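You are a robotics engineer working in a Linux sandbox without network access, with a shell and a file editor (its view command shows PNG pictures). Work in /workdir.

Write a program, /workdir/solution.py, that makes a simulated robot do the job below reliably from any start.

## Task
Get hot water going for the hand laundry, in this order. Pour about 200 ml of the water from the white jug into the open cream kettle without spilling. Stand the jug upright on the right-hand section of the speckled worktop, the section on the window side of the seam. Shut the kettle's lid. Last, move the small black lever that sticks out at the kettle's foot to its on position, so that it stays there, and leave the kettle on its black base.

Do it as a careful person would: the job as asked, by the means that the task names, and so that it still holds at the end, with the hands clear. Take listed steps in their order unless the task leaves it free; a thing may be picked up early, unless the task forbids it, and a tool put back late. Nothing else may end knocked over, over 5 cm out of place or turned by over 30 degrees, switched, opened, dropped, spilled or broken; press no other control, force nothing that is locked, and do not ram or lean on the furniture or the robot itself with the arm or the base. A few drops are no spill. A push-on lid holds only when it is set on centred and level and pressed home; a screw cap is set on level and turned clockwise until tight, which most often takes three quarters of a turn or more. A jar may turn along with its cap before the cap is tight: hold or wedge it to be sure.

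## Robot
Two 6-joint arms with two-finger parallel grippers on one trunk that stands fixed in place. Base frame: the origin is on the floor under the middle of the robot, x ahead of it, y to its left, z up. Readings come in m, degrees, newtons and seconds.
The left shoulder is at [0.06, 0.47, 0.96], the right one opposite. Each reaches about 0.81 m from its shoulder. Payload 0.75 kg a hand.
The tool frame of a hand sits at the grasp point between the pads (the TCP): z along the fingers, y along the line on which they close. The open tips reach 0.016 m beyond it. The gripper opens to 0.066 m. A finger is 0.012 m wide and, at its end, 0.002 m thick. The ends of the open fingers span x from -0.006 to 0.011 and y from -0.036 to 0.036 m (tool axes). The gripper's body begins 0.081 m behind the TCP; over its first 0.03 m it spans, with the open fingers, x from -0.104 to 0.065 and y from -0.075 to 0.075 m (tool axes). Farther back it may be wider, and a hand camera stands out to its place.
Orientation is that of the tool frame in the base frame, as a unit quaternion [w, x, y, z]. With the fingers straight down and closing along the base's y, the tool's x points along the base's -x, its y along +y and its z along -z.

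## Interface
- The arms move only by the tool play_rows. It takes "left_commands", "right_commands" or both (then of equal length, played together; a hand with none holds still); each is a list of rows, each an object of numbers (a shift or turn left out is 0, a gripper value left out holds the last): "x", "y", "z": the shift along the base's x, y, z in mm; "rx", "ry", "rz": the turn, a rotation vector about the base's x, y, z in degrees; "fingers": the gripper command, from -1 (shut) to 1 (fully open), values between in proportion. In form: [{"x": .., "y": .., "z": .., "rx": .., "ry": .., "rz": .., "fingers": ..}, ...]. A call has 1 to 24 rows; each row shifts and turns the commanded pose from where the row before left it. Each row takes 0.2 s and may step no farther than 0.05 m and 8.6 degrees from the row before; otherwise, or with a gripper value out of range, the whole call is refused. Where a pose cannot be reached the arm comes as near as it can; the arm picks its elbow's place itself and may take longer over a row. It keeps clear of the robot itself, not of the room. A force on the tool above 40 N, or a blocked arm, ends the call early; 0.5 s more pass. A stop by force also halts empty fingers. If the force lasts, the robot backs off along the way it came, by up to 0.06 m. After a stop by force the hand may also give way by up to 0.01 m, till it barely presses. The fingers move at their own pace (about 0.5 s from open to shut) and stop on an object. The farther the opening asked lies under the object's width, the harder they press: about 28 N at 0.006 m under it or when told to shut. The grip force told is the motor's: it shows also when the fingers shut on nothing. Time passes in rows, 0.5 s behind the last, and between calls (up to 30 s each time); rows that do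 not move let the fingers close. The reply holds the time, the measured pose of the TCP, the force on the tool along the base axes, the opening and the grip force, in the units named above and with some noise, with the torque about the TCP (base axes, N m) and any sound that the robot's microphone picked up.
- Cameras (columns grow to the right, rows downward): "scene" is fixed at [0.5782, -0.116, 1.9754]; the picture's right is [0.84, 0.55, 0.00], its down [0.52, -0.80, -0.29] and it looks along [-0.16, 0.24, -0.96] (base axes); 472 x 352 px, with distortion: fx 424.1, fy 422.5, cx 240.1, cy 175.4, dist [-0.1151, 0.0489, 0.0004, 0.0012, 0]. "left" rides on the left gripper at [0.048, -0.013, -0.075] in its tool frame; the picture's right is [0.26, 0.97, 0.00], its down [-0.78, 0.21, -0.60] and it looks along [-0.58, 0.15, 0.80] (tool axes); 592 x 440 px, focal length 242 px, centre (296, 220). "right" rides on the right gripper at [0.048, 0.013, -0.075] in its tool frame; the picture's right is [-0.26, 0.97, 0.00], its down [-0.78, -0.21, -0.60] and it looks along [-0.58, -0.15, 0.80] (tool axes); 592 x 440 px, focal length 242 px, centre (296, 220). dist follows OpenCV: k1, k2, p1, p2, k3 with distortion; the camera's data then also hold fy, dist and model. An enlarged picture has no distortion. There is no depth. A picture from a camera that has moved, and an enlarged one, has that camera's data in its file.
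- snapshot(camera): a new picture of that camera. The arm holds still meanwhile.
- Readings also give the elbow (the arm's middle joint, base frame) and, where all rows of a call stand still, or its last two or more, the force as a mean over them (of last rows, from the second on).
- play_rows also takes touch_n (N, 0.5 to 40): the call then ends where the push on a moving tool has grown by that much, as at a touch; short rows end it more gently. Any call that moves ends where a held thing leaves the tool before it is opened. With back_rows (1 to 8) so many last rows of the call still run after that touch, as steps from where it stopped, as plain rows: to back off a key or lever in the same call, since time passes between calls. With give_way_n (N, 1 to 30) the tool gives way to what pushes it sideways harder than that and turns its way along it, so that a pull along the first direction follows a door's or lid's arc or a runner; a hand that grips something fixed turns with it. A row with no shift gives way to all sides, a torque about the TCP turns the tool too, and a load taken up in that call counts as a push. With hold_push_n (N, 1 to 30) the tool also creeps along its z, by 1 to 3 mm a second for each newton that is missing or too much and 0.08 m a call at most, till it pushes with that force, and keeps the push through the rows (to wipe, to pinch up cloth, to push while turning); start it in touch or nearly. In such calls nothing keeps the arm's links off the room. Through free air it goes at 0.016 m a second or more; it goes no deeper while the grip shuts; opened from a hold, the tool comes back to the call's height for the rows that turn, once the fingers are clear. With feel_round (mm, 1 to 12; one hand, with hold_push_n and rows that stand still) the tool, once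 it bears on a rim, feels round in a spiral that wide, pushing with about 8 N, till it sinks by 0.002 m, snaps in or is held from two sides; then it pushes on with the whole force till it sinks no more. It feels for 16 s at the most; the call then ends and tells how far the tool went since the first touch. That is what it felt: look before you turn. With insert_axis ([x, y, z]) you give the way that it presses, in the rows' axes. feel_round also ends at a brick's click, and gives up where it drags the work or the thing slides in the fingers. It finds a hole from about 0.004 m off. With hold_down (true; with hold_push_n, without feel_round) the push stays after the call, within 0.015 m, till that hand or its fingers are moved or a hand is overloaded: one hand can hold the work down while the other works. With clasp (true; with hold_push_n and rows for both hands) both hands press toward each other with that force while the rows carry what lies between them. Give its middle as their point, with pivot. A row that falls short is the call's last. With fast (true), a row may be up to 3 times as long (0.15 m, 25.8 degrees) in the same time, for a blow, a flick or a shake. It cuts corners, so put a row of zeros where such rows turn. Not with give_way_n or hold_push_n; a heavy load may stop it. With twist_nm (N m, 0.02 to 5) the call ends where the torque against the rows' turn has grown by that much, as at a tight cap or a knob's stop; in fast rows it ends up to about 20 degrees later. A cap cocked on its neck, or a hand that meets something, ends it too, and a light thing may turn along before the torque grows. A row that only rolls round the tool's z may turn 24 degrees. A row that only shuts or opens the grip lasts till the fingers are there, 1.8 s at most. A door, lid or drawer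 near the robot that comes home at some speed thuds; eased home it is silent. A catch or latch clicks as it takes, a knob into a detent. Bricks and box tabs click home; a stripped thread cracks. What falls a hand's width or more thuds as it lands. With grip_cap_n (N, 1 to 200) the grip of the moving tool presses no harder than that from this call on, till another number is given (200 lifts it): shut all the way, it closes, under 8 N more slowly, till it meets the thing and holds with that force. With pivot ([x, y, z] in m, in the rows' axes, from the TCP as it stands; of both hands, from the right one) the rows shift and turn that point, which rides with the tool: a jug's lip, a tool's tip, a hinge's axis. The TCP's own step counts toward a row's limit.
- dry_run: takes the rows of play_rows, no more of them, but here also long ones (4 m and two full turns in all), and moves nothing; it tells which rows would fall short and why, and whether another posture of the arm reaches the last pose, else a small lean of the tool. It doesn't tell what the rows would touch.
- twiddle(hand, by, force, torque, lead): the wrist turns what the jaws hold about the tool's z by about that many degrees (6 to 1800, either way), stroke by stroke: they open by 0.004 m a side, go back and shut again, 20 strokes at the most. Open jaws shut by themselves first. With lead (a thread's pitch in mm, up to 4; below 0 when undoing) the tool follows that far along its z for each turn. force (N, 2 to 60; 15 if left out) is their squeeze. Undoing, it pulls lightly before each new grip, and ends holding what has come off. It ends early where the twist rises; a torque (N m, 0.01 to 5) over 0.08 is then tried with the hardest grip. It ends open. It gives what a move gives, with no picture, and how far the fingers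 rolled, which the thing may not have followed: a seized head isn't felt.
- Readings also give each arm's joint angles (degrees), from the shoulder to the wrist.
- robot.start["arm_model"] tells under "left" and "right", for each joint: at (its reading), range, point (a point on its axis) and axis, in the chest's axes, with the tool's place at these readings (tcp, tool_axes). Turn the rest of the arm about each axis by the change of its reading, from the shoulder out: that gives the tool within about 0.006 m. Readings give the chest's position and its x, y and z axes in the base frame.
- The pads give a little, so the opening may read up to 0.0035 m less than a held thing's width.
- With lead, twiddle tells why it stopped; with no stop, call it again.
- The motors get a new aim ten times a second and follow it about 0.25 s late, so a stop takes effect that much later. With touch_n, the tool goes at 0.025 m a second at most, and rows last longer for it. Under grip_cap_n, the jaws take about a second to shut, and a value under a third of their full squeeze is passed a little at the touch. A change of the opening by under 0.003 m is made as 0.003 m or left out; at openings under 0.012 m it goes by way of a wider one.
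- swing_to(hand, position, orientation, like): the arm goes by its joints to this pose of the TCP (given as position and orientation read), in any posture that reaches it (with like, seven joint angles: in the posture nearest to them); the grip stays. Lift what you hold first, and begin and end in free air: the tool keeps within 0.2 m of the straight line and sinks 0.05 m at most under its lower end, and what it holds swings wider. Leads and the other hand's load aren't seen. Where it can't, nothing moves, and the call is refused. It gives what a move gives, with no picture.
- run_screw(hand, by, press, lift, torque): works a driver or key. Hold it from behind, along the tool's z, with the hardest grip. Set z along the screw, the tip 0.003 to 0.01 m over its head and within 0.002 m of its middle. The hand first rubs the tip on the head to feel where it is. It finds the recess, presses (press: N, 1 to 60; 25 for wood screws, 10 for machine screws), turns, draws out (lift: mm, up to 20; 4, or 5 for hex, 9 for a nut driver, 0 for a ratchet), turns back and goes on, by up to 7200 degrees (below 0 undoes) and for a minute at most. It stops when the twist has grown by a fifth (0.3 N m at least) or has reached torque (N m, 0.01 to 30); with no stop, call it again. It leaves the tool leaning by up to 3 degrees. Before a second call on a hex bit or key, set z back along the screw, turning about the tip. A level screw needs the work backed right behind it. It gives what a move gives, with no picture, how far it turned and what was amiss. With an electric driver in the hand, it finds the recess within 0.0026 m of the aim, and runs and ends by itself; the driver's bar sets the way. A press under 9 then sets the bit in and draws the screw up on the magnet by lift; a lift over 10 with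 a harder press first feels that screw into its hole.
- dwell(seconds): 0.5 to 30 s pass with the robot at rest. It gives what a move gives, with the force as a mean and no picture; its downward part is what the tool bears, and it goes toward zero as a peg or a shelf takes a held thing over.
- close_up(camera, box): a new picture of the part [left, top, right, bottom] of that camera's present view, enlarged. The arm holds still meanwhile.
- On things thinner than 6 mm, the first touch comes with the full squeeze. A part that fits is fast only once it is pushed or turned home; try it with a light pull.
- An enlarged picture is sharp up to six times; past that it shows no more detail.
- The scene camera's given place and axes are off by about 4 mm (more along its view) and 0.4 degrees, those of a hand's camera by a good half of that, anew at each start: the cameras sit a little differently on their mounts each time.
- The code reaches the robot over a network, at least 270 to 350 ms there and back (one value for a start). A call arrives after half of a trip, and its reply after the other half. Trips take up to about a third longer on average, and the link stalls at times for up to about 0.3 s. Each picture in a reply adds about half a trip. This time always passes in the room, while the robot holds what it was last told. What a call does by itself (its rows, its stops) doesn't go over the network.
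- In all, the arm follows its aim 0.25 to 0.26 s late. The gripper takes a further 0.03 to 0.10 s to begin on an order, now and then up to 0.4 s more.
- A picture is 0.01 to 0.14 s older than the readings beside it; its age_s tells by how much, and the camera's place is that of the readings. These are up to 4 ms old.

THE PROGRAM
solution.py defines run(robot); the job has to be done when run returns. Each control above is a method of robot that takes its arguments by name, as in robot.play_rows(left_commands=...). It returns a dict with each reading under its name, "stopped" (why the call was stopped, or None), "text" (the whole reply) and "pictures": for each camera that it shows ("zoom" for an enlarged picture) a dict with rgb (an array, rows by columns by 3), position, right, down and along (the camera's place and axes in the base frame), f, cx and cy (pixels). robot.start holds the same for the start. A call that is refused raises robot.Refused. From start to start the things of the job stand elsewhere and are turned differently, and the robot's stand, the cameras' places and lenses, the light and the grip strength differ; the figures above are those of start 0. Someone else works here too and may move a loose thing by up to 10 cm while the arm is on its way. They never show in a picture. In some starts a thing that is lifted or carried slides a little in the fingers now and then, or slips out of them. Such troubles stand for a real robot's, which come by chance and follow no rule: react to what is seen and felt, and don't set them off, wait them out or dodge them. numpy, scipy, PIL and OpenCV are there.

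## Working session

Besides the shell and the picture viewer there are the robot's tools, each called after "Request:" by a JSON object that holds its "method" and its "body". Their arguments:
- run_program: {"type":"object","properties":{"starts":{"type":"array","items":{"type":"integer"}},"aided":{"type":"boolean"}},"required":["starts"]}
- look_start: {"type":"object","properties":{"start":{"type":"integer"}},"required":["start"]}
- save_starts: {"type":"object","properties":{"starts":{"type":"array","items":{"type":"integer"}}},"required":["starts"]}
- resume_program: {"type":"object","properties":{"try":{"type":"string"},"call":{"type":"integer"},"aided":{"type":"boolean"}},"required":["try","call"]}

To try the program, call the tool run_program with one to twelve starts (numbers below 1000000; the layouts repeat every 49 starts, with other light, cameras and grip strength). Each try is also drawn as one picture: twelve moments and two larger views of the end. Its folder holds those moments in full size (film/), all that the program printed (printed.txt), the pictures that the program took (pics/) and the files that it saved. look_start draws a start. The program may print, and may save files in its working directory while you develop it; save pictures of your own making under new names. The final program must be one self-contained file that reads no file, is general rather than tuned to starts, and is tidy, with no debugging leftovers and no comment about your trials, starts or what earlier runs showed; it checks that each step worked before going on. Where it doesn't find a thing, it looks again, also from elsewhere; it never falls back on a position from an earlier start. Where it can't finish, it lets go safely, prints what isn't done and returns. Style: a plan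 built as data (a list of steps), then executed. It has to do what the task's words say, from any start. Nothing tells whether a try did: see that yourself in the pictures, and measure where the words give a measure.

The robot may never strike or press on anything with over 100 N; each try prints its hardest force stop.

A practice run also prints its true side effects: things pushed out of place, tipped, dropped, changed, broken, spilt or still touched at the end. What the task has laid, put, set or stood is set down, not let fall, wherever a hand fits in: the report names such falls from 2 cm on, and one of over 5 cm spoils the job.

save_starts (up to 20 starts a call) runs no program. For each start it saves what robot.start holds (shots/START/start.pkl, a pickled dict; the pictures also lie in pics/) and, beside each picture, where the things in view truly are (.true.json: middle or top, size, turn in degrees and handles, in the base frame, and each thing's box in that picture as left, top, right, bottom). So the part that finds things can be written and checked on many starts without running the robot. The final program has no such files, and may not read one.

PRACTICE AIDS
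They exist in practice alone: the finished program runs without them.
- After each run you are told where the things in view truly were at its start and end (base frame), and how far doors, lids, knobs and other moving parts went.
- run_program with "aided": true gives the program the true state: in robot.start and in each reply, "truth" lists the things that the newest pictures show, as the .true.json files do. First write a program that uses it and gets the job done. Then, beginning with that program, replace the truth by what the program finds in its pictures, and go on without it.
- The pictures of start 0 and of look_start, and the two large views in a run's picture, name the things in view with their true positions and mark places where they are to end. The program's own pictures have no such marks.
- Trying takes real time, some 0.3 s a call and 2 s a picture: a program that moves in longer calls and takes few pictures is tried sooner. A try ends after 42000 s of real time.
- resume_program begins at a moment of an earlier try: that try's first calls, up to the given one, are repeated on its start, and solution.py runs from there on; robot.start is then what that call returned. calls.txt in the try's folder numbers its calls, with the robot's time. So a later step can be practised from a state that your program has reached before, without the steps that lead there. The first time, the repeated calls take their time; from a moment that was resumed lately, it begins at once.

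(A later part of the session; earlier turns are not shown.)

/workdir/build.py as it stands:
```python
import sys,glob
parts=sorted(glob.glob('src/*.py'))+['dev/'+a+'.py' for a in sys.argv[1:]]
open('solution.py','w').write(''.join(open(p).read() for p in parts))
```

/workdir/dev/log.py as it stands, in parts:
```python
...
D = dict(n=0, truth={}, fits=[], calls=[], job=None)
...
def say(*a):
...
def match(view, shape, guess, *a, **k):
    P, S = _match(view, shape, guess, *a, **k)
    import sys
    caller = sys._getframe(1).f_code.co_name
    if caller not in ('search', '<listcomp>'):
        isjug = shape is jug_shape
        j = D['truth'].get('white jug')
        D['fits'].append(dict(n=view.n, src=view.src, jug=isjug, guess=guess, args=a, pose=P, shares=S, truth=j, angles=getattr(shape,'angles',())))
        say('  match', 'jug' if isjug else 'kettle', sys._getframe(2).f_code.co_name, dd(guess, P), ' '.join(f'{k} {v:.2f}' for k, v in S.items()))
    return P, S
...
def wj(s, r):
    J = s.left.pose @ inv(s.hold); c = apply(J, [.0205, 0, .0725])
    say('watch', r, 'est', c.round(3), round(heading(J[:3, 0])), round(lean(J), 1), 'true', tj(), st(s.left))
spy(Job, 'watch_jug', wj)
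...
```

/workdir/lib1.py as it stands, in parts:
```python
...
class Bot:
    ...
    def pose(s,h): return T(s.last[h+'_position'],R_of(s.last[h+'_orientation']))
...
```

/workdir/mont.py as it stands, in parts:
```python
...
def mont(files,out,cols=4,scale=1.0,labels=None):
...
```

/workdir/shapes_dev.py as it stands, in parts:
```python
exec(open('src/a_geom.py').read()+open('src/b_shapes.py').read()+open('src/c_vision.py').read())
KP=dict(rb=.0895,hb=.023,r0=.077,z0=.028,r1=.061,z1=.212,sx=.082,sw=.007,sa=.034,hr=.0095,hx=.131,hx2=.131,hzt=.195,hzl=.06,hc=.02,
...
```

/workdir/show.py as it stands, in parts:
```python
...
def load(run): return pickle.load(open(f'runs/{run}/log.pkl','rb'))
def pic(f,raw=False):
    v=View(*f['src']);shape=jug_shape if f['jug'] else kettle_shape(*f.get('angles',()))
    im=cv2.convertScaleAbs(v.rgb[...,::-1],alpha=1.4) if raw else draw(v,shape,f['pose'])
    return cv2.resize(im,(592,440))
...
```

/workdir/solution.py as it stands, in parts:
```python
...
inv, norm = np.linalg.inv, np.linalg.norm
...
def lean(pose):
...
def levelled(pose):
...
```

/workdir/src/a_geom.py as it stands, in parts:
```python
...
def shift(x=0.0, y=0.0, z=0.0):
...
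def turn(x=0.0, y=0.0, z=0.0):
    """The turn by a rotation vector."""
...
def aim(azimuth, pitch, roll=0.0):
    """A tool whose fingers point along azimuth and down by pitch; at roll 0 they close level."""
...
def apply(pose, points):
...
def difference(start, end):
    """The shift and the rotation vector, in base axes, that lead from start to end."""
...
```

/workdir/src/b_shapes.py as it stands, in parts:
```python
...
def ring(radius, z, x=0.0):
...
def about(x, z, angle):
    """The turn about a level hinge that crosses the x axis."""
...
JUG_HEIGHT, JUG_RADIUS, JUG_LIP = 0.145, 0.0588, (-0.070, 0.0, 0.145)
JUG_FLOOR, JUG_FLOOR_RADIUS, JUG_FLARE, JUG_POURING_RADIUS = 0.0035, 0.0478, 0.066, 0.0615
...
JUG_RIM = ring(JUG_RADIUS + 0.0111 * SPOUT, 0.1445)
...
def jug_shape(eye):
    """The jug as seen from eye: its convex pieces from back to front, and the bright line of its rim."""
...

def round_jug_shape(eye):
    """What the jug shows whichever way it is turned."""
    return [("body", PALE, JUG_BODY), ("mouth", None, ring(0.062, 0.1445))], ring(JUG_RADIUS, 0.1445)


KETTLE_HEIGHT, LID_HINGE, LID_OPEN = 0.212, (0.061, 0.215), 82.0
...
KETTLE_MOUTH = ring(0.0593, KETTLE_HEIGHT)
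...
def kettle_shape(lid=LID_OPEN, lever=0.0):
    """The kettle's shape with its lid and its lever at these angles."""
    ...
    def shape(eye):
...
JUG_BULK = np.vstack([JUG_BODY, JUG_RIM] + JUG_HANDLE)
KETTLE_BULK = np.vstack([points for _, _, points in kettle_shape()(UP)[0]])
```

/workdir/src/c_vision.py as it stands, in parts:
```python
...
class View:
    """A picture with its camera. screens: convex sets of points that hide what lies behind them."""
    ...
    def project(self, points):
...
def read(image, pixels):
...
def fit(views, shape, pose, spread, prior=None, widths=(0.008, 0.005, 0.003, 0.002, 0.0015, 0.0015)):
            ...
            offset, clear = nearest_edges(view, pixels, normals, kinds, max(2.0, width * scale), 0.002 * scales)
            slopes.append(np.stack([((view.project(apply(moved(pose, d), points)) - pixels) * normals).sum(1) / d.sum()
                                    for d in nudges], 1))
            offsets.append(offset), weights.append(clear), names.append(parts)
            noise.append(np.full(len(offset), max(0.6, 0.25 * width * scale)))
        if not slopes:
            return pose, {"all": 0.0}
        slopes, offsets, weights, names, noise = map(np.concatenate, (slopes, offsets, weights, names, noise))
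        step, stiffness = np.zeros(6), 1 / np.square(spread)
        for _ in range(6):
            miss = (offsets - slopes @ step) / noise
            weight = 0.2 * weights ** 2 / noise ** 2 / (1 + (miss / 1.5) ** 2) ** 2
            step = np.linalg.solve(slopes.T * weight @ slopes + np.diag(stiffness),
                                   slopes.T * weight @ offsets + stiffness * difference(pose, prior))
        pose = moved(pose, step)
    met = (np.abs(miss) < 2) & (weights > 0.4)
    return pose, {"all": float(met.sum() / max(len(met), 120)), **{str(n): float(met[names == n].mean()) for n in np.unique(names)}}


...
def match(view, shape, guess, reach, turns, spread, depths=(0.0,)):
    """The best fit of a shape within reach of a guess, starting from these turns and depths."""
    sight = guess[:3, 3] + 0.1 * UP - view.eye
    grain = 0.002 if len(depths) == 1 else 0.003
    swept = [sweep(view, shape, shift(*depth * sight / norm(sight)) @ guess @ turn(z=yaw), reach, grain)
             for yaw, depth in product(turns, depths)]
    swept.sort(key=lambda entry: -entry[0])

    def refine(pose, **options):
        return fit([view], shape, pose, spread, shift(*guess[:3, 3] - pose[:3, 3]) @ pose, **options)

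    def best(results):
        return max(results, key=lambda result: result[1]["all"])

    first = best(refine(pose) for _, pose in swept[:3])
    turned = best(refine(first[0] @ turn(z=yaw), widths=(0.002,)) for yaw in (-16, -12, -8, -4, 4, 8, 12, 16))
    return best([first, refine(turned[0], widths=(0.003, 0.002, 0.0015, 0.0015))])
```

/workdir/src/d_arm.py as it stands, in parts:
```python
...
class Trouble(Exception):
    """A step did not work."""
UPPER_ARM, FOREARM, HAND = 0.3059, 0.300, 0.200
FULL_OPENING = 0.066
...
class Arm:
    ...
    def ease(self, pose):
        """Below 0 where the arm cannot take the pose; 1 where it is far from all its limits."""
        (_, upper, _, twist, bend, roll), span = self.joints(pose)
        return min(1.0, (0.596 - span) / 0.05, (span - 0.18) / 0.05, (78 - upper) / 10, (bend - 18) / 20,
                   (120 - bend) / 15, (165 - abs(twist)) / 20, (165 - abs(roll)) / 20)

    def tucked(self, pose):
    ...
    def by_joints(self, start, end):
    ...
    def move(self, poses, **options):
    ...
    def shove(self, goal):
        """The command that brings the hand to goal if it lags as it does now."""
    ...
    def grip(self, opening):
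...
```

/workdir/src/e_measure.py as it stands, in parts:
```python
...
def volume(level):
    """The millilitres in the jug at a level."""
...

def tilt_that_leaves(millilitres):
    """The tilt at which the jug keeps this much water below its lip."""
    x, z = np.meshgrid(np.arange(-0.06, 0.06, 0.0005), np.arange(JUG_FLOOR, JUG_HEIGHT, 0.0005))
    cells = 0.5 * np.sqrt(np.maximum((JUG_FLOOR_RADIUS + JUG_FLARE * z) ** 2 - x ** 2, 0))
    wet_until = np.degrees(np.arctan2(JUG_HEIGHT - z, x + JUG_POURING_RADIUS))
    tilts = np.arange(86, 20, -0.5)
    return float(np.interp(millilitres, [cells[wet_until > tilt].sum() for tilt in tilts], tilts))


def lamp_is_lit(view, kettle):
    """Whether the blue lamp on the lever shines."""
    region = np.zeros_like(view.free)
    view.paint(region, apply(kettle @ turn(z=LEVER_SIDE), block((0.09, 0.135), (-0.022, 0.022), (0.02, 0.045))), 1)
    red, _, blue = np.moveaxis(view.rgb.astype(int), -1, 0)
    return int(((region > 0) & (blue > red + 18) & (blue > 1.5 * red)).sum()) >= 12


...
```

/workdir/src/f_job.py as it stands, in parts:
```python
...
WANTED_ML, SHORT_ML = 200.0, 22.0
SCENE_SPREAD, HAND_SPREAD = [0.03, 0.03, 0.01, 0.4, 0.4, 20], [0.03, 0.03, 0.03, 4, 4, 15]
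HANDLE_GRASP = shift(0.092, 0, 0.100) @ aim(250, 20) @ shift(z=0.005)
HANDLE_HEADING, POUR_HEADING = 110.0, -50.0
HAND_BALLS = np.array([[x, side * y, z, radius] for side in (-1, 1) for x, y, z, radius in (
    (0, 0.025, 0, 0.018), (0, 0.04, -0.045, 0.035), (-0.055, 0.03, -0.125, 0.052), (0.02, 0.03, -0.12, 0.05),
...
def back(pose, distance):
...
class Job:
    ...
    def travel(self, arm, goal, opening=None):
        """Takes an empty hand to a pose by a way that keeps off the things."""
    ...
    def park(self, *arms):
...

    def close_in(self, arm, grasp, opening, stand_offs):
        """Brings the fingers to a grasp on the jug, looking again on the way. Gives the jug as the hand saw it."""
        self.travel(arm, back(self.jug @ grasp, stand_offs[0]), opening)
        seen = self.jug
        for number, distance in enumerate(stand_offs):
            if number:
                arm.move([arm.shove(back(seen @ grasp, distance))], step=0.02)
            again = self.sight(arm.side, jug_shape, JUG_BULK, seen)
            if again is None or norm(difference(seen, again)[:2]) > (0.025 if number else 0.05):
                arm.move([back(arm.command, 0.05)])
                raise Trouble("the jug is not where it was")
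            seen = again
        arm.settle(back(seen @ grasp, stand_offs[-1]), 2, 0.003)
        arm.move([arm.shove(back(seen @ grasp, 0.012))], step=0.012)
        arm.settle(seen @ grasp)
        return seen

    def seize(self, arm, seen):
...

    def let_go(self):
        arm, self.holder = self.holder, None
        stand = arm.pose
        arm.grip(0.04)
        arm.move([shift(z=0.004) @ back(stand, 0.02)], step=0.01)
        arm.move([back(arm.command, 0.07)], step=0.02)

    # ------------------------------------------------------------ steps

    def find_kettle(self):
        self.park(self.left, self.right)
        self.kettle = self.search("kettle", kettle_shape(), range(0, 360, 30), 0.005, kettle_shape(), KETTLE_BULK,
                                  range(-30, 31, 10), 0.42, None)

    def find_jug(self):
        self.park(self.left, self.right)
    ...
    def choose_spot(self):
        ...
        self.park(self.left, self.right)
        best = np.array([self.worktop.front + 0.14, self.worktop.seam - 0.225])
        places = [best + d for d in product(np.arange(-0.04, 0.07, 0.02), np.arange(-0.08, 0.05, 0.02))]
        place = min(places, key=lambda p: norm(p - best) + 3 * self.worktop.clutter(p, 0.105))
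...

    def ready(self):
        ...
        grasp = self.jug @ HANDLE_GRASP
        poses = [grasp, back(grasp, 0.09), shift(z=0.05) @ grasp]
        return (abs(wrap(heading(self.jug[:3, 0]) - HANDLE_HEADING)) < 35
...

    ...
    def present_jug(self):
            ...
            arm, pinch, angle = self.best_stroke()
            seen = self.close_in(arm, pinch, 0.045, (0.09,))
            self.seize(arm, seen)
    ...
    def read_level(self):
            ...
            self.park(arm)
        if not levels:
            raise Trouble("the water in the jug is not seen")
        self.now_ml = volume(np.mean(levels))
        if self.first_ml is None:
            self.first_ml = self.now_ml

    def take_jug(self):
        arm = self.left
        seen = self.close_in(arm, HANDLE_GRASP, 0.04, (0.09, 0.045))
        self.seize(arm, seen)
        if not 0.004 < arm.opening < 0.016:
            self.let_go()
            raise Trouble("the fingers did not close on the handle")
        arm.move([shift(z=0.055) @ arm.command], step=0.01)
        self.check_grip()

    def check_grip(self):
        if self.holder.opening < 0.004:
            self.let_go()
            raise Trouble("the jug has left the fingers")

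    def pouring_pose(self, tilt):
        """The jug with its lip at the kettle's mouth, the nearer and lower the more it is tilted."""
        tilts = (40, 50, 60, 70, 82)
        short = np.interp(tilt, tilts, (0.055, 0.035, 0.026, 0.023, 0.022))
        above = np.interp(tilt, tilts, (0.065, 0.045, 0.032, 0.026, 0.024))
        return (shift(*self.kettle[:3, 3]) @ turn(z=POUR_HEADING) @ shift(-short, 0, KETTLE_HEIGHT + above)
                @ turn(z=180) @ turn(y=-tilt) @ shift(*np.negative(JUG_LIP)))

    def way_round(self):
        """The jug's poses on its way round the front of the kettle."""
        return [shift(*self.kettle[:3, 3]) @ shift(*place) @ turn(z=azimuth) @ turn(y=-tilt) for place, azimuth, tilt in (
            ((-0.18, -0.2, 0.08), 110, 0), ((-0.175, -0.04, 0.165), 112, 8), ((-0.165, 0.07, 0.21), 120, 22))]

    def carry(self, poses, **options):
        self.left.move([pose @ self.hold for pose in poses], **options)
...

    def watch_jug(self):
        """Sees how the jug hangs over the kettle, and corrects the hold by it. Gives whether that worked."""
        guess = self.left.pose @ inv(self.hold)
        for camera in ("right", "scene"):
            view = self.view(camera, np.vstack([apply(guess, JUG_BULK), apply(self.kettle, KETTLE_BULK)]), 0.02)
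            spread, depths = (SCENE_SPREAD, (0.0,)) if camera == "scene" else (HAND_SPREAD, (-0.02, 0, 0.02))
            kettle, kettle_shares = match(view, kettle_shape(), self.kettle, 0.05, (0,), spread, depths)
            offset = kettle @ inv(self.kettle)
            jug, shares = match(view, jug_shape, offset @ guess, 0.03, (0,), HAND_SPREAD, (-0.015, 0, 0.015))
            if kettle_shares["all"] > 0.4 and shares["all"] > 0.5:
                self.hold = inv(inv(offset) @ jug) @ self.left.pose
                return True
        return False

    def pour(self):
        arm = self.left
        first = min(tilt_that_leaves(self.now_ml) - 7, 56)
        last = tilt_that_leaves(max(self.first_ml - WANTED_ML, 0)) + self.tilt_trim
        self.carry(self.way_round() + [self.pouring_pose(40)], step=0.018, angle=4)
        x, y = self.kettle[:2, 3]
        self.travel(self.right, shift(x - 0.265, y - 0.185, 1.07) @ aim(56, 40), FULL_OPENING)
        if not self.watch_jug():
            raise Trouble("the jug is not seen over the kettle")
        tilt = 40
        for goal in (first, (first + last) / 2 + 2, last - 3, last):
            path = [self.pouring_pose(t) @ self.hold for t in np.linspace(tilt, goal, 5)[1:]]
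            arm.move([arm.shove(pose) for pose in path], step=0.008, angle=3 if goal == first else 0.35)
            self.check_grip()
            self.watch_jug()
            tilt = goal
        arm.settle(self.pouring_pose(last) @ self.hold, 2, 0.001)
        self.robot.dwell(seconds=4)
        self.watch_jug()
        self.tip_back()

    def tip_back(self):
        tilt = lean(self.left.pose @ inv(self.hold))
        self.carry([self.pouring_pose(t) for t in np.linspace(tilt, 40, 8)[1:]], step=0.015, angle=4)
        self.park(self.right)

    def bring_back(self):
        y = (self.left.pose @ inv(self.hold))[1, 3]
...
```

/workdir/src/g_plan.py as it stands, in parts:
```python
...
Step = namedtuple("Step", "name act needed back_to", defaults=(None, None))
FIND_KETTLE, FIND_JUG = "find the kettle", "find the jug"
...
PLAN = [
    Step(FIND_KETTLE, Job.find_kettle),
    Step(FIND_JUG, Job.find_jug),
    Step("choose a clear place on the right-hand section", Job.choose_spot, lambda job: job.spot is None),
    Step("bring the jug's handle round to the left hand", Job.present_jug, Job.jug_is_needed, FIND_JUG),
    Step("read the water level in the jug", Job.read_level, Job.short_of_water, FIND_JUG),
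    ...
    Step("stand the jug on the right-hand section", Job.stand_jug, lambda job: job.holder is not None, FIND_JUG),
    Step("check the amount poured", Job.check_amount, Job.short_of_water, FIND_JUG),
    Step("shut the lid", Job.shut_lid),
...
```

View /workdir/v/a.png

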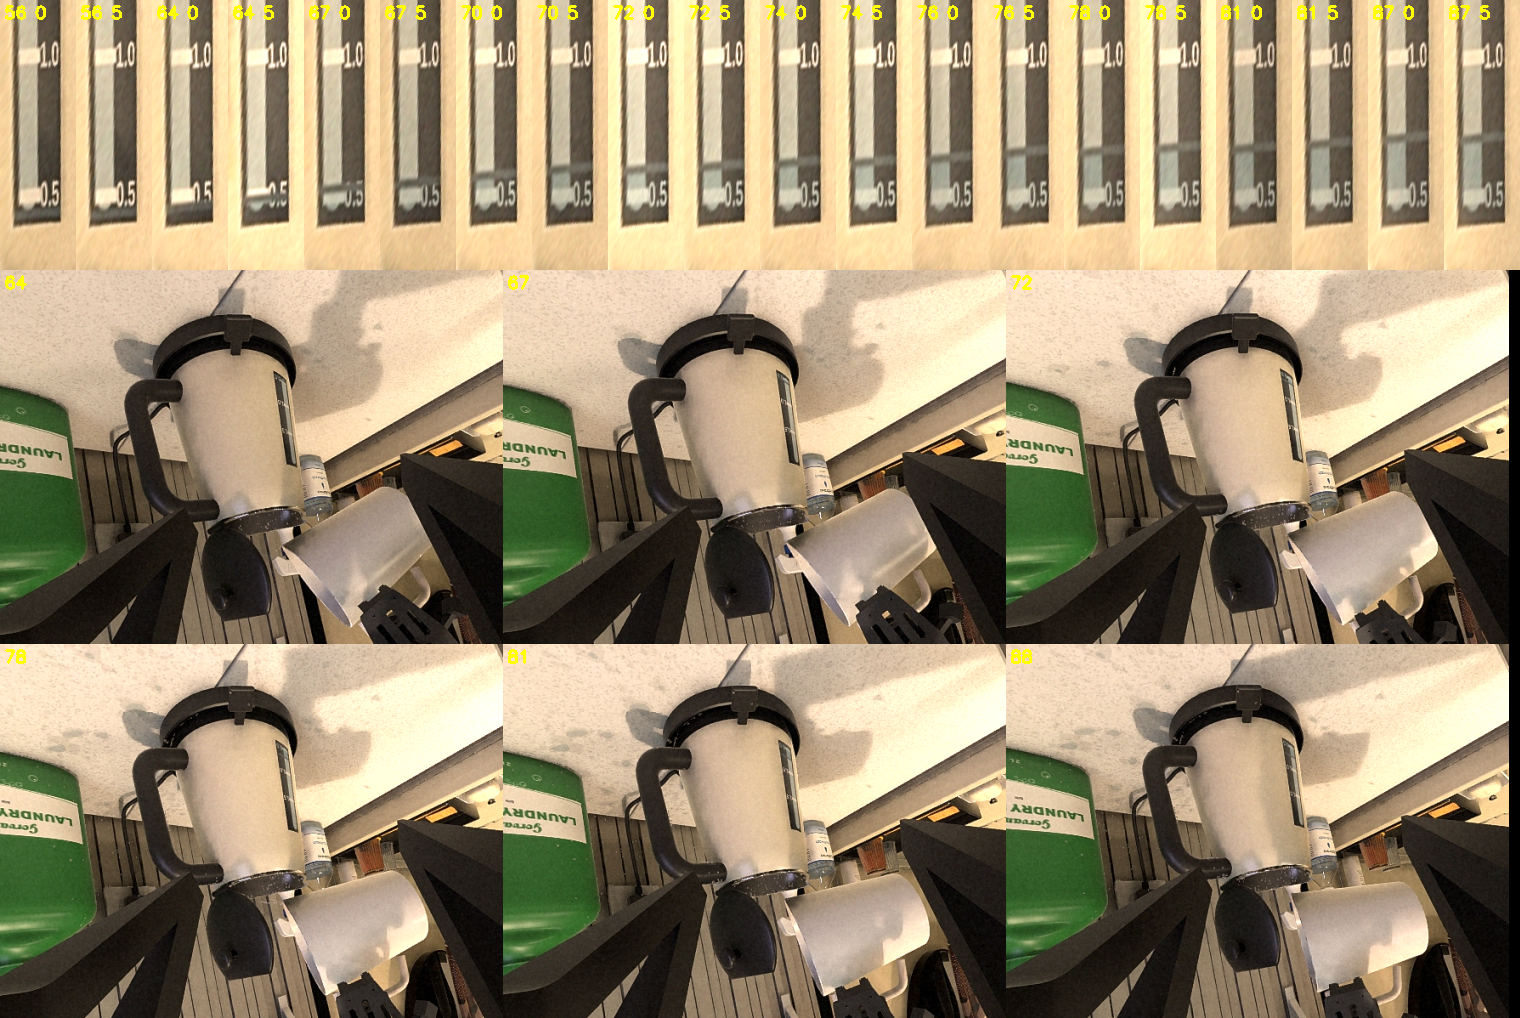

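```bash
cd /workdir && cat > t18.py <<'E'
from show import *
for run in ('012_start2','012_start0'):
  L=load(run);out=[];ref=None
  for e in L['extra']:
    if e[0]=='gauge':
        n=e[1];k=[f for f in L['fits'] if not f['jug'] and f['n']>n and f['src'][1]!=()][0];v=View(*e[2])
        if ref is None: ref=k['pose']
        P=ref
        A=np.radians(np.arange(-120,-86,.2));Z=np.arange(.13,0.04,-.0001);ZZ,AA=np.meshgrid(Z,A,indexing='ij');R=.0796-(ZZ-.0334)*.1137
        g=read(v.rgb,v.project(apply(P,np.stack([R*np.cos(AA),R*np.sin(AA),ZZ],-1)))).astype(float).mean(2)
        lo=np.where(g[200:350].mean(0)<0.6*g[200:350,:5].mean())[0].min()
        prof=cv2.GaussianBlur(g[:,lo+14:lo+38].mean(1)[:,None],(1,0),0,sigmaY=3)[:,0]
        def peak(z0,z1):
            i=np.where((Z>z0)&(Z<z1))[0];w=np.maximum(prof[i]-(prof[i].max()+np.median(prof[i]))/2,0);return (Z[i]*w).sum()/w.sum()
        z10,z15=peak(.08,.096),peak(.114,.129)
        side=cv2.GaussianBlur(g[:,lo+16:lo+36].mean(1)[:,None],(1,0),0,sigmaY=3)[:,0]
        out.append((e[3],e[4],z10,z15,side))
  import matplotlib; 
E
python - <<'E'
import os;os.chdir('/workdir')
from show import *
L=load('012_start2')
S=[e for e in L['extra'] if e[0]=='scene']
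ims=[]
for n in (66,81,96,131):
    f=[f for f in L['fits'] if f['n']==n and not f['jug']][0];v=View(*f['src']);P=f['pose']
    X,Y=np.meshgrid(np.arange(.30,-.12,-.001),np.arange(.25,-.2,-.001),indexing='ij')
    K=shift(*P[:3,3])@P[:4,:4]*0+P
    W=apply(P@turn(z=90),np.stack([X,Y,0*X],-1))
    ims.append(cv2.convertScaleAbs(read(v.rgb,v.project(W))[...,::-1].copy(),alpha=1.4))
for i in (0,5,10):
    v=View(*S[i][2]);ims.append(cv2.convertScaleAbs(v.rgb[...,::-1],alpha=1.4))
ims=[cv2.resize(i,(450,420)) if i.shape[0]==420 else cv2.copyMakeBorder(cv2.resize(i,(450,336)),0,84,0,0,0) for i in ims]
mont(ims,'v/a.png',4,.85,['56','67','72','88','s40','s72','s88'])
E
```

```text
(no output)
```

View /workdir/v/a.png

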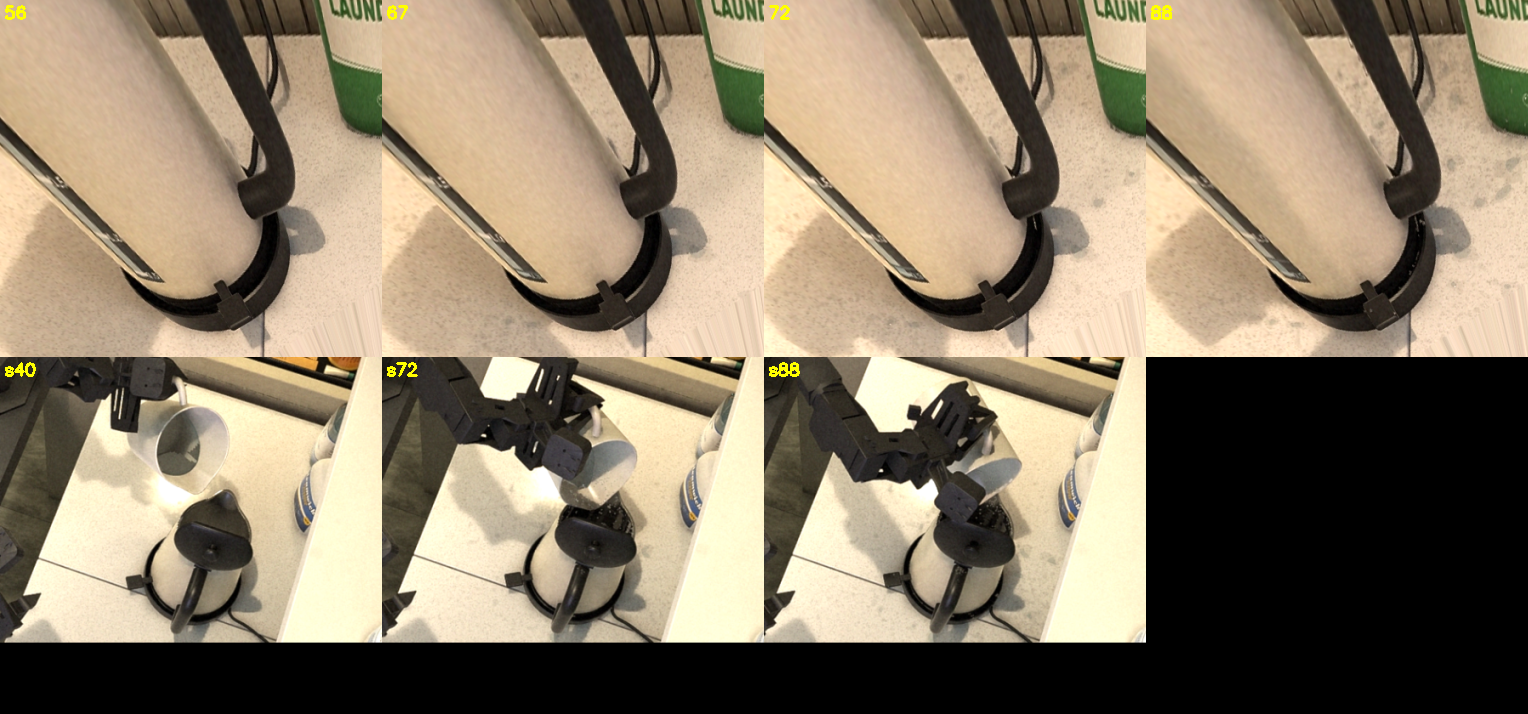

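```bash
cd /workdir
cp dev/tail.py dev/shuttle.py; cat > dev/tail.py <<'E'
def probe(s):
    arm = s.left
    arm.move(arm.by_joints(arm.command, shift(0.36, 0.1, 1.1) @ aim(0, 0, 90)), step=0.04, angle=8)
    for z in (0.88, 0.98, 1.08):
        for y in (-0.1, 0.0, 0.1, 0.2, 0.3):
            poses = [arm.command] + [shift(x + 0.2, y, z) @ aim(0, 0, 90) for x in (0.2, 0.16, 0.14, 0.12, 0.10, 0.08, 0.06, 0.04)]
            rows = [dict(zip(("x", "y", "z", "rx", "ry", "rz"), (difference(a, b) * [1e3, 1e3, 1e3, 1, 1, 1]).tolist())) for a, b in zip(poses, poses[1:])]
            r = s.robot.dry_run(left_commands=rows)
            say('DRY', z, y, r['text'][:330].replace('\n', ' | '))
    1 / 0
PLAN[:] = [Step('probe', probe)]
E
python build.py log tail
```

```text
(no output)
```

Request:
{"method": "run_program", "body": {"starts": [0]}}

```text
start 0: the program ran to its end; ended at 10 s after 16 calls; force stops 0; side effects: none; picture: runs/014_start0/film.png
truly, at the start (base frame, m): white jug middle [0.445, 0.015, 0.843], turned 112.0 degrees; kettle middle [0.57, 0.246, 0.884], turned -90.0 degrees; wash cupboard worktop top [0.559, -0.012, 0.77], turned -90.0 degrees; kettle lid middle [0.571, 0.224, 1.042], turned to 81.8 degrees (shut 0.0, open 82.0); kettle switch middle [0.473, 0.222, 0.808], turned to 0.0 degrees (shut 0.0, open 14.0)
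truly, at the end (base frame, m): white jug middle [0.445, 0.015, 0.843], turned 112.0 degrees; kettle middle [0.57, 0.246, 0.884], turned -90.0 degrees; wash cupboard worktop top [0.559, -0.012, 0.77], turned -90.0 degrees; kettle lid middle [0.571, 0.224, 1.042], turned to 81.8 degrees (shut 0.0, open 82.0); kettle switch middle [0.473, 0.222, 0.808], turned to 0.0 degrees (shut 0.0, open 14.0); lid middle [0.75, 0.05, 1.036], turned -90.0 degrees; kettle base middle [0.57, 0.277, 0.781], turned -90.0 degrees; sponge middle [0.55, -0.15, 0.786]
truly, parts that move: kettle lid turns from 0 (shut) to 82 (open) degrees: 81.8 at the start, 81.8 to 81.8 on the way, 81.8 at the end; kettle switch turns from 0 (shut) to 14 (open) degrees: 0 at the start, 0 to 0 on the way, 0 at the end
EXC ZeroDivisionError('division by zero')
ml None None
```

```bash
cd /workdir && grep DRY runs/014_start0/dev.txt | cut -c1-330
```

```text
2 DRY 0.88 -0.1 left hand would fall short: row 1, 7, 8 (row 1: joint 2 at its end (1 is at the shoulder); short by 0.004 m and 0.0 degrees; no clear posture reaches the last pose from here; it does with the tool turned by [0.0, 21.0, -21.0] degrees about the base axes)
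3 DRY 0.88 0.0 left hand would fall short: row 7, 8 (row 7: the arm would meet the robot's body; short by 0.02 m and 0.0 degrees; no clear posture reaches the last pose from here; it does with the tool turned by [0.0, 30.0, 0.0] degrees about the base axes)
4 DRY 0.88 0.1 left hand would fall short: row 7, 8 (row 7: the arm would meet the robot's body; short by 0.02 m and 0.0 degrees; no clear posture reaches the last pose from here; it does with the tool turned by [0.0, 30.0, 0.0] degrees about the base axes)
5 DRY 0.88 0.2 left hand would fall short: row 7, 8 (row 7: the arm would meet the robot's body; short by 0.02 m and 0.0 degrees; no clear posture reaches the last pose from here; it does with the tool turned by [0.0, 30.0, 0.0] degrees about the base axes)
6 DRY 0.88 0.3 left hand would fall short: row 7, 8 (row 7: the arm would meet the robot's body; short by 0.02 m and 0.0 degrees; no clear posture reaches the last pose from here; it does with the tool turned by [0.0, 30.0, 0.0] degrees about the base axes)
7 DRY 0.98 -0.1 every row is in reach
8 DRY 0.98 0.0 every row is in reach
9 DRY 0.98 0.1 every row is in reach
10 DRY 0.98 0.2 every row is in reach
11 DRY 0.98 0.3 every row is in reach
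12 DRY 1.08 -0.1 every row is in reach
13 DRY 1.08 0.0 every row is in reach
14 DRY 1.08 0.1 every row is in reach
15 DRY 1.08 0.2 every row is in reach
16 DRY 1.08 0.3 every row is in reach
```

```bash
cd /workdir && cat > ed.py <<'E'
def sub(path,a,b):
    s=open(path).read();assert s.count(a)==1,(path,a,s.count(a));open(path,'w').write(s.replace(a,b))
def cut(path,a,b,new):
    s=open(path).read();i=s.index(a);j=s.index(b,i);open(path,'w').write(s[:i]+new+s[j:])
E
python - <<'E'
from ed import *
J='src/f_job.py'
sub('src/d_arm.py','''        return min(1.0, (0.596 - span) / 0.05, (span - 0.18) / 0.05, (78 - upper) / 10, (bend - 18) / 20,
                   (120 - bend) / 15, (165 - abs(twist)) / 20, (165 - abs(roll)) / 20)
''','''        x, _, z = apply(pose, [0, 0, -HAND])
        return min(1.0, (0.596 - span) / 0.05, (span - 0.18) / 0.05, (78 - upper) / 10, (bend - 18) / 20,
                   (120 - bend) / 15, (165 - abs(twist)) / 20, (165 - abs(roll)) / 20, max(x - 0.09, z - 0.97) / 0.03)
''')
sub('src/c_vision.py','''        step, stiffness = np.zeros(6), 1 / np.square(spread)
''','''        step, stiffness = np.zeros(6), np.diag(1 / np.square(spread))
        stiffness[3:, 3:] = pose[:3, :3] @ stiffness[3:, 3:] @ pose[:3, :3].T
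''')
sub('src/c_vision.py','''np.diag(stiffness),
                                   slopes.T * weight @ offsets + stiffness * difference(pose, prior))''','''stiffness,
                                   slopes.T * weight @ offsets + stiffness @ difference(pose, prior))''')
sub('src/c_vision.py','''    first = best(refine(pose) for _, pose in swept[:3])
''','''    first = best(refine(pose) for _, pose in swept[:3])
    if len(turns) == 1:
        return first
''')
sub('src/b_shapes.py','''def round_jug_shape(eye):''','''def held_jug_shape(eye):
    """The jug without its handle, which the hand hides."""
    pieces = [piece for piece in jug_shape(eye)[0] if piece[0] != "handle"]
    return pieces, JUG_RIM if len(pieces) > 2 else None


def round_jug_shape(eye):''')
cut('src/e_measure.py','def tilt_that_leaves','def lamp_is_lit','''def kept_at(tilt):
    """The millilitres that stay below the jug's lip at a tilt."""
    x, z = np.meshgrid(np.arange(-0.06, 0.06, 0.0005), np.arange(JUG_FLOOR, JUG_HEIGHT, 0.0005))
    cells = 0.5 * np.sqrt(np.maximum((JUG_FLOOR_RADIUS + JUG_FLARE * z) ** 2 - x ** 2, 0))
    return float(cells[np.degrees(np.arctan2(JUG_HEIGHT - z, x + JUG_POURING_RADIUS)) > tilt].sum())


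def tilt_that_leaves(millilitres):
    tilts = np.arange(84, 20, -1.0)
    return float(np.interp(millilitres, [kept_at(tilt) for tilt in tilts], tilts))


''')
cut(J,'HANDLE_GRASP =','HAND_BALLS','''HELD_SPREAD = [0.03, 0.03, 0.03, 4, 8, 0.02]
HANDLE_TOP, SAG = (0.0715, 0.1307), 4.0
HANDLE_GRASP = shift(HANDLE_TOP[0], 0, HANDLE_TOP[1]) @ aim(254, 0, 90) @ shift(z=0.003)
HANDLE_HEADING, POUR_HEADING, OPENING = 105.0, -50.0, 0.05
LIP_TILTS = (0, 22, 40, 50, 60, 70, 82)
LIP_SHORT = (0.11, 0.085, 0.055, 0.035, 0.026, 0.023, 0.022)
LIP_ABOVE = (0.09, 0.08, 0.065, 0.045, 0.032, 0.026, 0.024)
''')
cut(J,'    def let_go(self):','    # ------------------------------------------------------------ steps','''    def let_go(self):
        arm, self.holder = self.holder, None
        stand = arm.pose
        arm.move([shift(z=stand[2, 3] - arm.command[2, 3]) @ arm.command], step=0.008)
        arm.grip(OPENING)
        arm.move([shift(z=0.008) @ back(arm.command, 0.018)], step=0.008)
        arm.move([arm.shove(back(stand, 0.04))], step=0.012)
        arm.move([back(arm.command, 0.04)], step=0.02)

''')
sub(J,"best = np.array([self.worktop.front + 0.14,","best = np.array([max(self.worktop.front + 0.14, 0.43),")
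sub(J,"np.arange(-0.04, 0.07, 0.02)","np.arange(0, 0.07, 0.02)")
sub(J,"poses = [grasp, back(grasp, 0.09), shift(z=0.05) @ grasp]","poses = [grasp, back(grasp, 0.08), shift(z=0.05) @ grasp]")
sub(J,"self.close_in(arm, pinch, 0.045, (0.09,))","self.close_in(arm, pinch, (0.09,))")
sub(J,"def close_in(self, arm, grasp, opening, stand_offs):","def close_in(self, arm, grasp, stand_offs):")
sub(J,"stand_offs[0]), opening)","stand_offs[0]), OPENING)")
cut(J,'    def take_jug(self):','    def check_grip','''    def take_jug(self):
        """Hooks one finger under the top of the handle and pinches it, so that the jug hangs from the hand."""
        arm = self.left
        seen = self.close_in(arm, HANDLE_GRASP, (0.08, 0.04))
        self.seize(arm, seen)
        if not 0.004 < arm.opening < 0.012:
            self.let_go()
            raise Trouble("the fingers did not close on the handle")
        self.hold = about(*HANDLE_TOP, SAG) @ self.hold
        arm.move([shift(z=0.07) @ levelled(seen) @ self.hold], step=0.01)
        self.check_grip()

''')
cut(J,'    def pouring_pose(self','    def carry(','''    def pouring_pose(self, tilt):
        """The jug with its lip at the kettle's mouth, the nearer and lower the more it is tilted."""
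        short, above = (np.interp(tilt, LIP_TILTS, table) for table in (LIP_SHORT, LIP_ABOVE))
        return (shift(*self.kettle[:3, 3]) @ turn(z=POUR_HEADING) @ shift(-short, 0, KETTLE_HEIGHT + above)
                @ turn(z=180) @ turn(y=-tilt) @ shift(*np.negative(JUG_LIP)))

    def way_round(self):
        """The upright jug's poses on its way round the front of the kettle."""
        return [shift(*self.kettle[:3, 3]) @ shift(*place) @ turn(z=azimuth) for place, azimuth in (
            ((-0.18, -0.2, 0.1), 110), ((-0.19, -0.04, 0.16), 112), ((-0.18, 0.07, 0.165), 120))]

''')
cut(J,'    def watch_jug(self','    def bring_back(','''    def watch_jug(self):
        """Sees how the jug hangs beside the kettle and corrects the hold by it. Gives its tilt."""
        guess = self.left.pose @ inv(self.hold)
        for camera in ("right", "scene"):
            view = self.view(camera, np.vstack([apply(guess, JUG_BULK), apply(self.kettle, KETTLE_BULK)]), 0.02)
            spread, depths = (SCENE_SPREAD, (0.0,)) if camera == "scene" else (HAND_SPREAD, (-0.02, 0, 0.02))
            kettle, shares = match(view, kettle_shape(), self.kettle, 0.05, (0,), spread, depths)
            offset = kettle @ inv(self.kettle)
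            for slips in ((0,), (-7, 7, 14), (21, 28, 35, 42, 49)) if shares["all"] > 0.4 else ():
                fits = [match(view, held_jug_shape, offset @ guess @ about(*HANDLE_TOP, -slip), 0.025, (0,),
                              HELD_SPREAD, (-0.015, 0, 0.015)) for slip in slips]
                jug, shares = max(fits, key=lambda result: result[1]["all"])
                if shares["all"] > 0.5:
                    self.hold = inv(inv(offset) @ jug) @ self.left.pose
                    return lean(inv(offset) @ jug)
        raise Trouble("the jug is not seen beside the kettle")

    def tip(self, goal, pace):
        """Tilts the jug to goal, by pace degrees a row."""
        arm = self.left
        tilt = lean(arm.pose @ inv(self.hold))
        path = [self.pouring_pose(t) @ self.hold for t in np.linspace(tilt, goal, 5)[1:]]
        arm.move([arm.shove(pose) for pose in path], step=0.003 * pace + 0.004, angle=pace)
        self.check_grip()

    def pour(self):
        first = min(tilt_that_leaves(self.now_ml) - 7, 56)
        last = tilt_that_leaves(max(self.first_ml - WANTED_ML, 0)) + self.tilt_trim
        self.carry(self.way_round() + [self.pouring_pose(0)], step=0.018, angle=4)
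        x, y = self.kettle[:2, 3]
        self.travel(self.right, shift(x - 0.265, y - 0.185, 1.05) @ aim(56, 38), FULL_OPENING)
        self.watch_jug()
        for goal in (22, 42, first):
            self.tip(goal, 3)
            self.watch_jug()
        for goal in ((first + last) / 2 + 2, last - 3, last):
            self.tip(goal, 0.35)
            tilt = self.watch_jug()
        if tilt < last - 0.5:
            self.tip(last, 0.35)
        self.robot.dwell(seconds=5)
        self.now_ml = min(self.now_ml, kept_at(self.watch_jug()))
        self.tip_back()

    def tip_back(self):
        self.tip(45, 3)
        self.tip(0, 4)
        self.park(self.right)

''')
sub(J,'''        if not levels:
            raise Trouble("the water in the jug is not seen")
        self.now_ml = volume(np.mean(levels))
        if self.first_ml is None:
''','''        if levels:
            self.now_ml = volume(np.mean(levels))
        elif self.first_ml is None:
            raise Trouble("the water in the jug is not seen")
        if self.first_ml is None:
''')
sub('src/g_plan.py','Step("check the amount poured", Job.check_amount, Job.short_of_water, FIND_JUG)','Step("check the amount poured", Job.check_amount, None, FIND_JUG)')
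sub('dev/log.py',"isjug = shape is jug_shape","isjug = shape in (jug_shape, held_jug_shape)")
sub('dev/log.py',"say('watch', r,","say('watch', round(r, 1),")
sub('show.py',"shape=jug_shape if f['jug']","shape=(jug_shape if 'handle' in f['shares'] else held_jug_shape) if f['jug']")
E
cat > dev/tail.py <<'E'
D['extra'] = []
def shot(s, tag, camera, around, margin):
    v = s.view(camera, around, margin); D['extra'].append((tag, D['n'], v.src, s.kettle))
def floor(s): shot(s, 'floor', 'scene', apply(s.kettle, ring(0.2, 0)), 0.0)
_tip = Job.tip
def tip(s, goal, pace):
    _tip(s, goal, pace)
    if pace < 1:
        for _ in range(2): shot(s, 'flow', 'right', apply(s.kettle, KETTLE_MOUTH), 0.045)
Job.tip = tip
PLAN.insert(5, Step('floor', floor)); PLAN.insert(-4 + 1, Step('floor2', floor))
E
python build.py log tail && python -c "import ast;ast.parse(open('solution.py').read())"
```

```text
(no output)
```

Request:
{"method": "run_program", "body": {"starts": [5,0], "aided": true}}

```text
start 5: the program ran to its end; ended at 340 s after 168 calls; force stops 0; side effects: none; picture: runs/015_start5/film.png
truly, at the start (base frame, m): white jug middle [0.358, 0.018, 0.843], turned 91.0 degrees; kettle middle [0.57, 0.246, 0.884], turned -90.0 degrees; wash cupboard worktop top [0.559, -0.012, 0.77], turned -90.0 degrees; kettle lid middle [0.571, 0.224, 1.042], turned to 81.8 degrees (shut 0.0, open 82.0); kettle switch middle [0.473, 0.222, 0.808], turned to 0.0 degrees (shut 0.0, open 14.0)
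truly, at the end (base frame, m): white jug middle [0.439, 0.017, 0.843], turned 104.0 degrees; kettle middle [0.57, 0.246, 0.884], turned -90.0 degrees; wash cupboard worktop top [0.559, -0.012, 0.77], turned -90.0 degrees; kettle lid middle [0.571, 0.274, 0.985], turned to -0.0 degrees (shut 0.0, open 82.0); kettle switch middle [0.475, 0.223, 0.799], turned to 14.0 degrees (shut 0.0, open 14.0)
truly, parts that move: kettle lid turns from 0 (shut) to 82 (open) degrees: 81.8 at the start, -0 to 81.8 on the way, -0 at the end; kettle switch turns from 0 (shut) to 14 (open) degrees: 0 at the start, 0 to 14 on the way, 14 at the end; wash cupboard drawer slides from 0 (shut) to 415 (open) mm: 0 at the start, 0 to 0 on the way, 0 at the end; shampoo bottle flip lid turns from 0 (shut) to 150 (open) degrees: -0 at the start, -0 to -0 on the way, -0 at the end; shower gel bottle flip lid turns from 0 (shut) to 150 (open) degrees: -0 at the start, -0 to -0 on the way, -0 at the end; spray bottle trigger turns from 0 (shut) to 20 (open) degrees: -0 at the start, -0 to -0 on the way, -0 at the end; top drawer unit drawer slides from 0 (shut) to 415 (open) mm: 0 at the start, 0 to 0 on the way, 0 at the end; second drawer unit drawer slides from 0 (shut) to 415 (open) mm: 0 at the start, 0 to 0 on the way, 0 at the end
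Could not take the jug by its handle: the fingers did not close on the handle
Done: 210 ml poured, jug stood down, lid shut, kettle on.
ml 292 82

start 0: the program ran to its end; ended at 232 s after 113 calls; force stops 0; side effects: none; picture: runs/015_start0/film.png
truly, at the start (base frame, m): white jug middle [0.445, 0.015, 0.843], turned 112.0 degrees; kettle middle [0.57, 0.246, 0.884], turned -90.0 degrees; wash cupboard worktop top [0.559, -0.012, 0.77], turned -90.0 degrees; kettle lid middle [0.571, 0.224, 1.042], turned to 81.8 degrees (shut 0.0, open 82.0); kettle switch middle [0.473, 0.222, 0.808], turned to 0.0 degrees (shut 0.0, open 14.0)
truly, at the end (base frame, m): white jug middle [0.426, 0.013, 0.843], turned 104.0 degrees; kettle middle [0.57, 0.246, 0.884], turned -90.0 degrees; wash cupboard worktop top [0.559, -0.012, 0.77], turned -90.0 degrees; kettle lid middle [0.571, 0.274, 0.985], turned to -0.0 degrees (shut 0.0, open 82.0); kettle switch middle [0.475, 0.223, 0.799], turned to 14.0 degrees (shut 0.0, open 14.0)
truly, parts that move: kettle lid turns from 0 (shut) to 82 (open) degrees: 81.8 at the start, -0 to 81.8 on the way, -0 at the end; kettle switch turns from 0 (shut) to 14 (open) degrees: 0 at the start, 0 to 14 on the way, 14 at the end; wash cupboard drawer slides from 0 (shut) to 415 (open) mm: 0 at the start, 0 to 0 on the way, 0 at the end; shower gel bottle flip lid turns from 0 (shut) to 150 (open) degrees: -0 at the start, -0 to -0 on the way, -0 at the end; spray bottle trigger turns from 0 (shut) to 20 (open) degrees: -0 at the start, -0 to -0 on the way, -0 at the end; top drawer unit drawer slides from 0 (shut) to 415 (open) mm: 0 at the start, 0 to 0 on the way, 0 at the end
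Done: 200 ml poured, jug stood down, lid shut, kettle on.
ml 253 53
```

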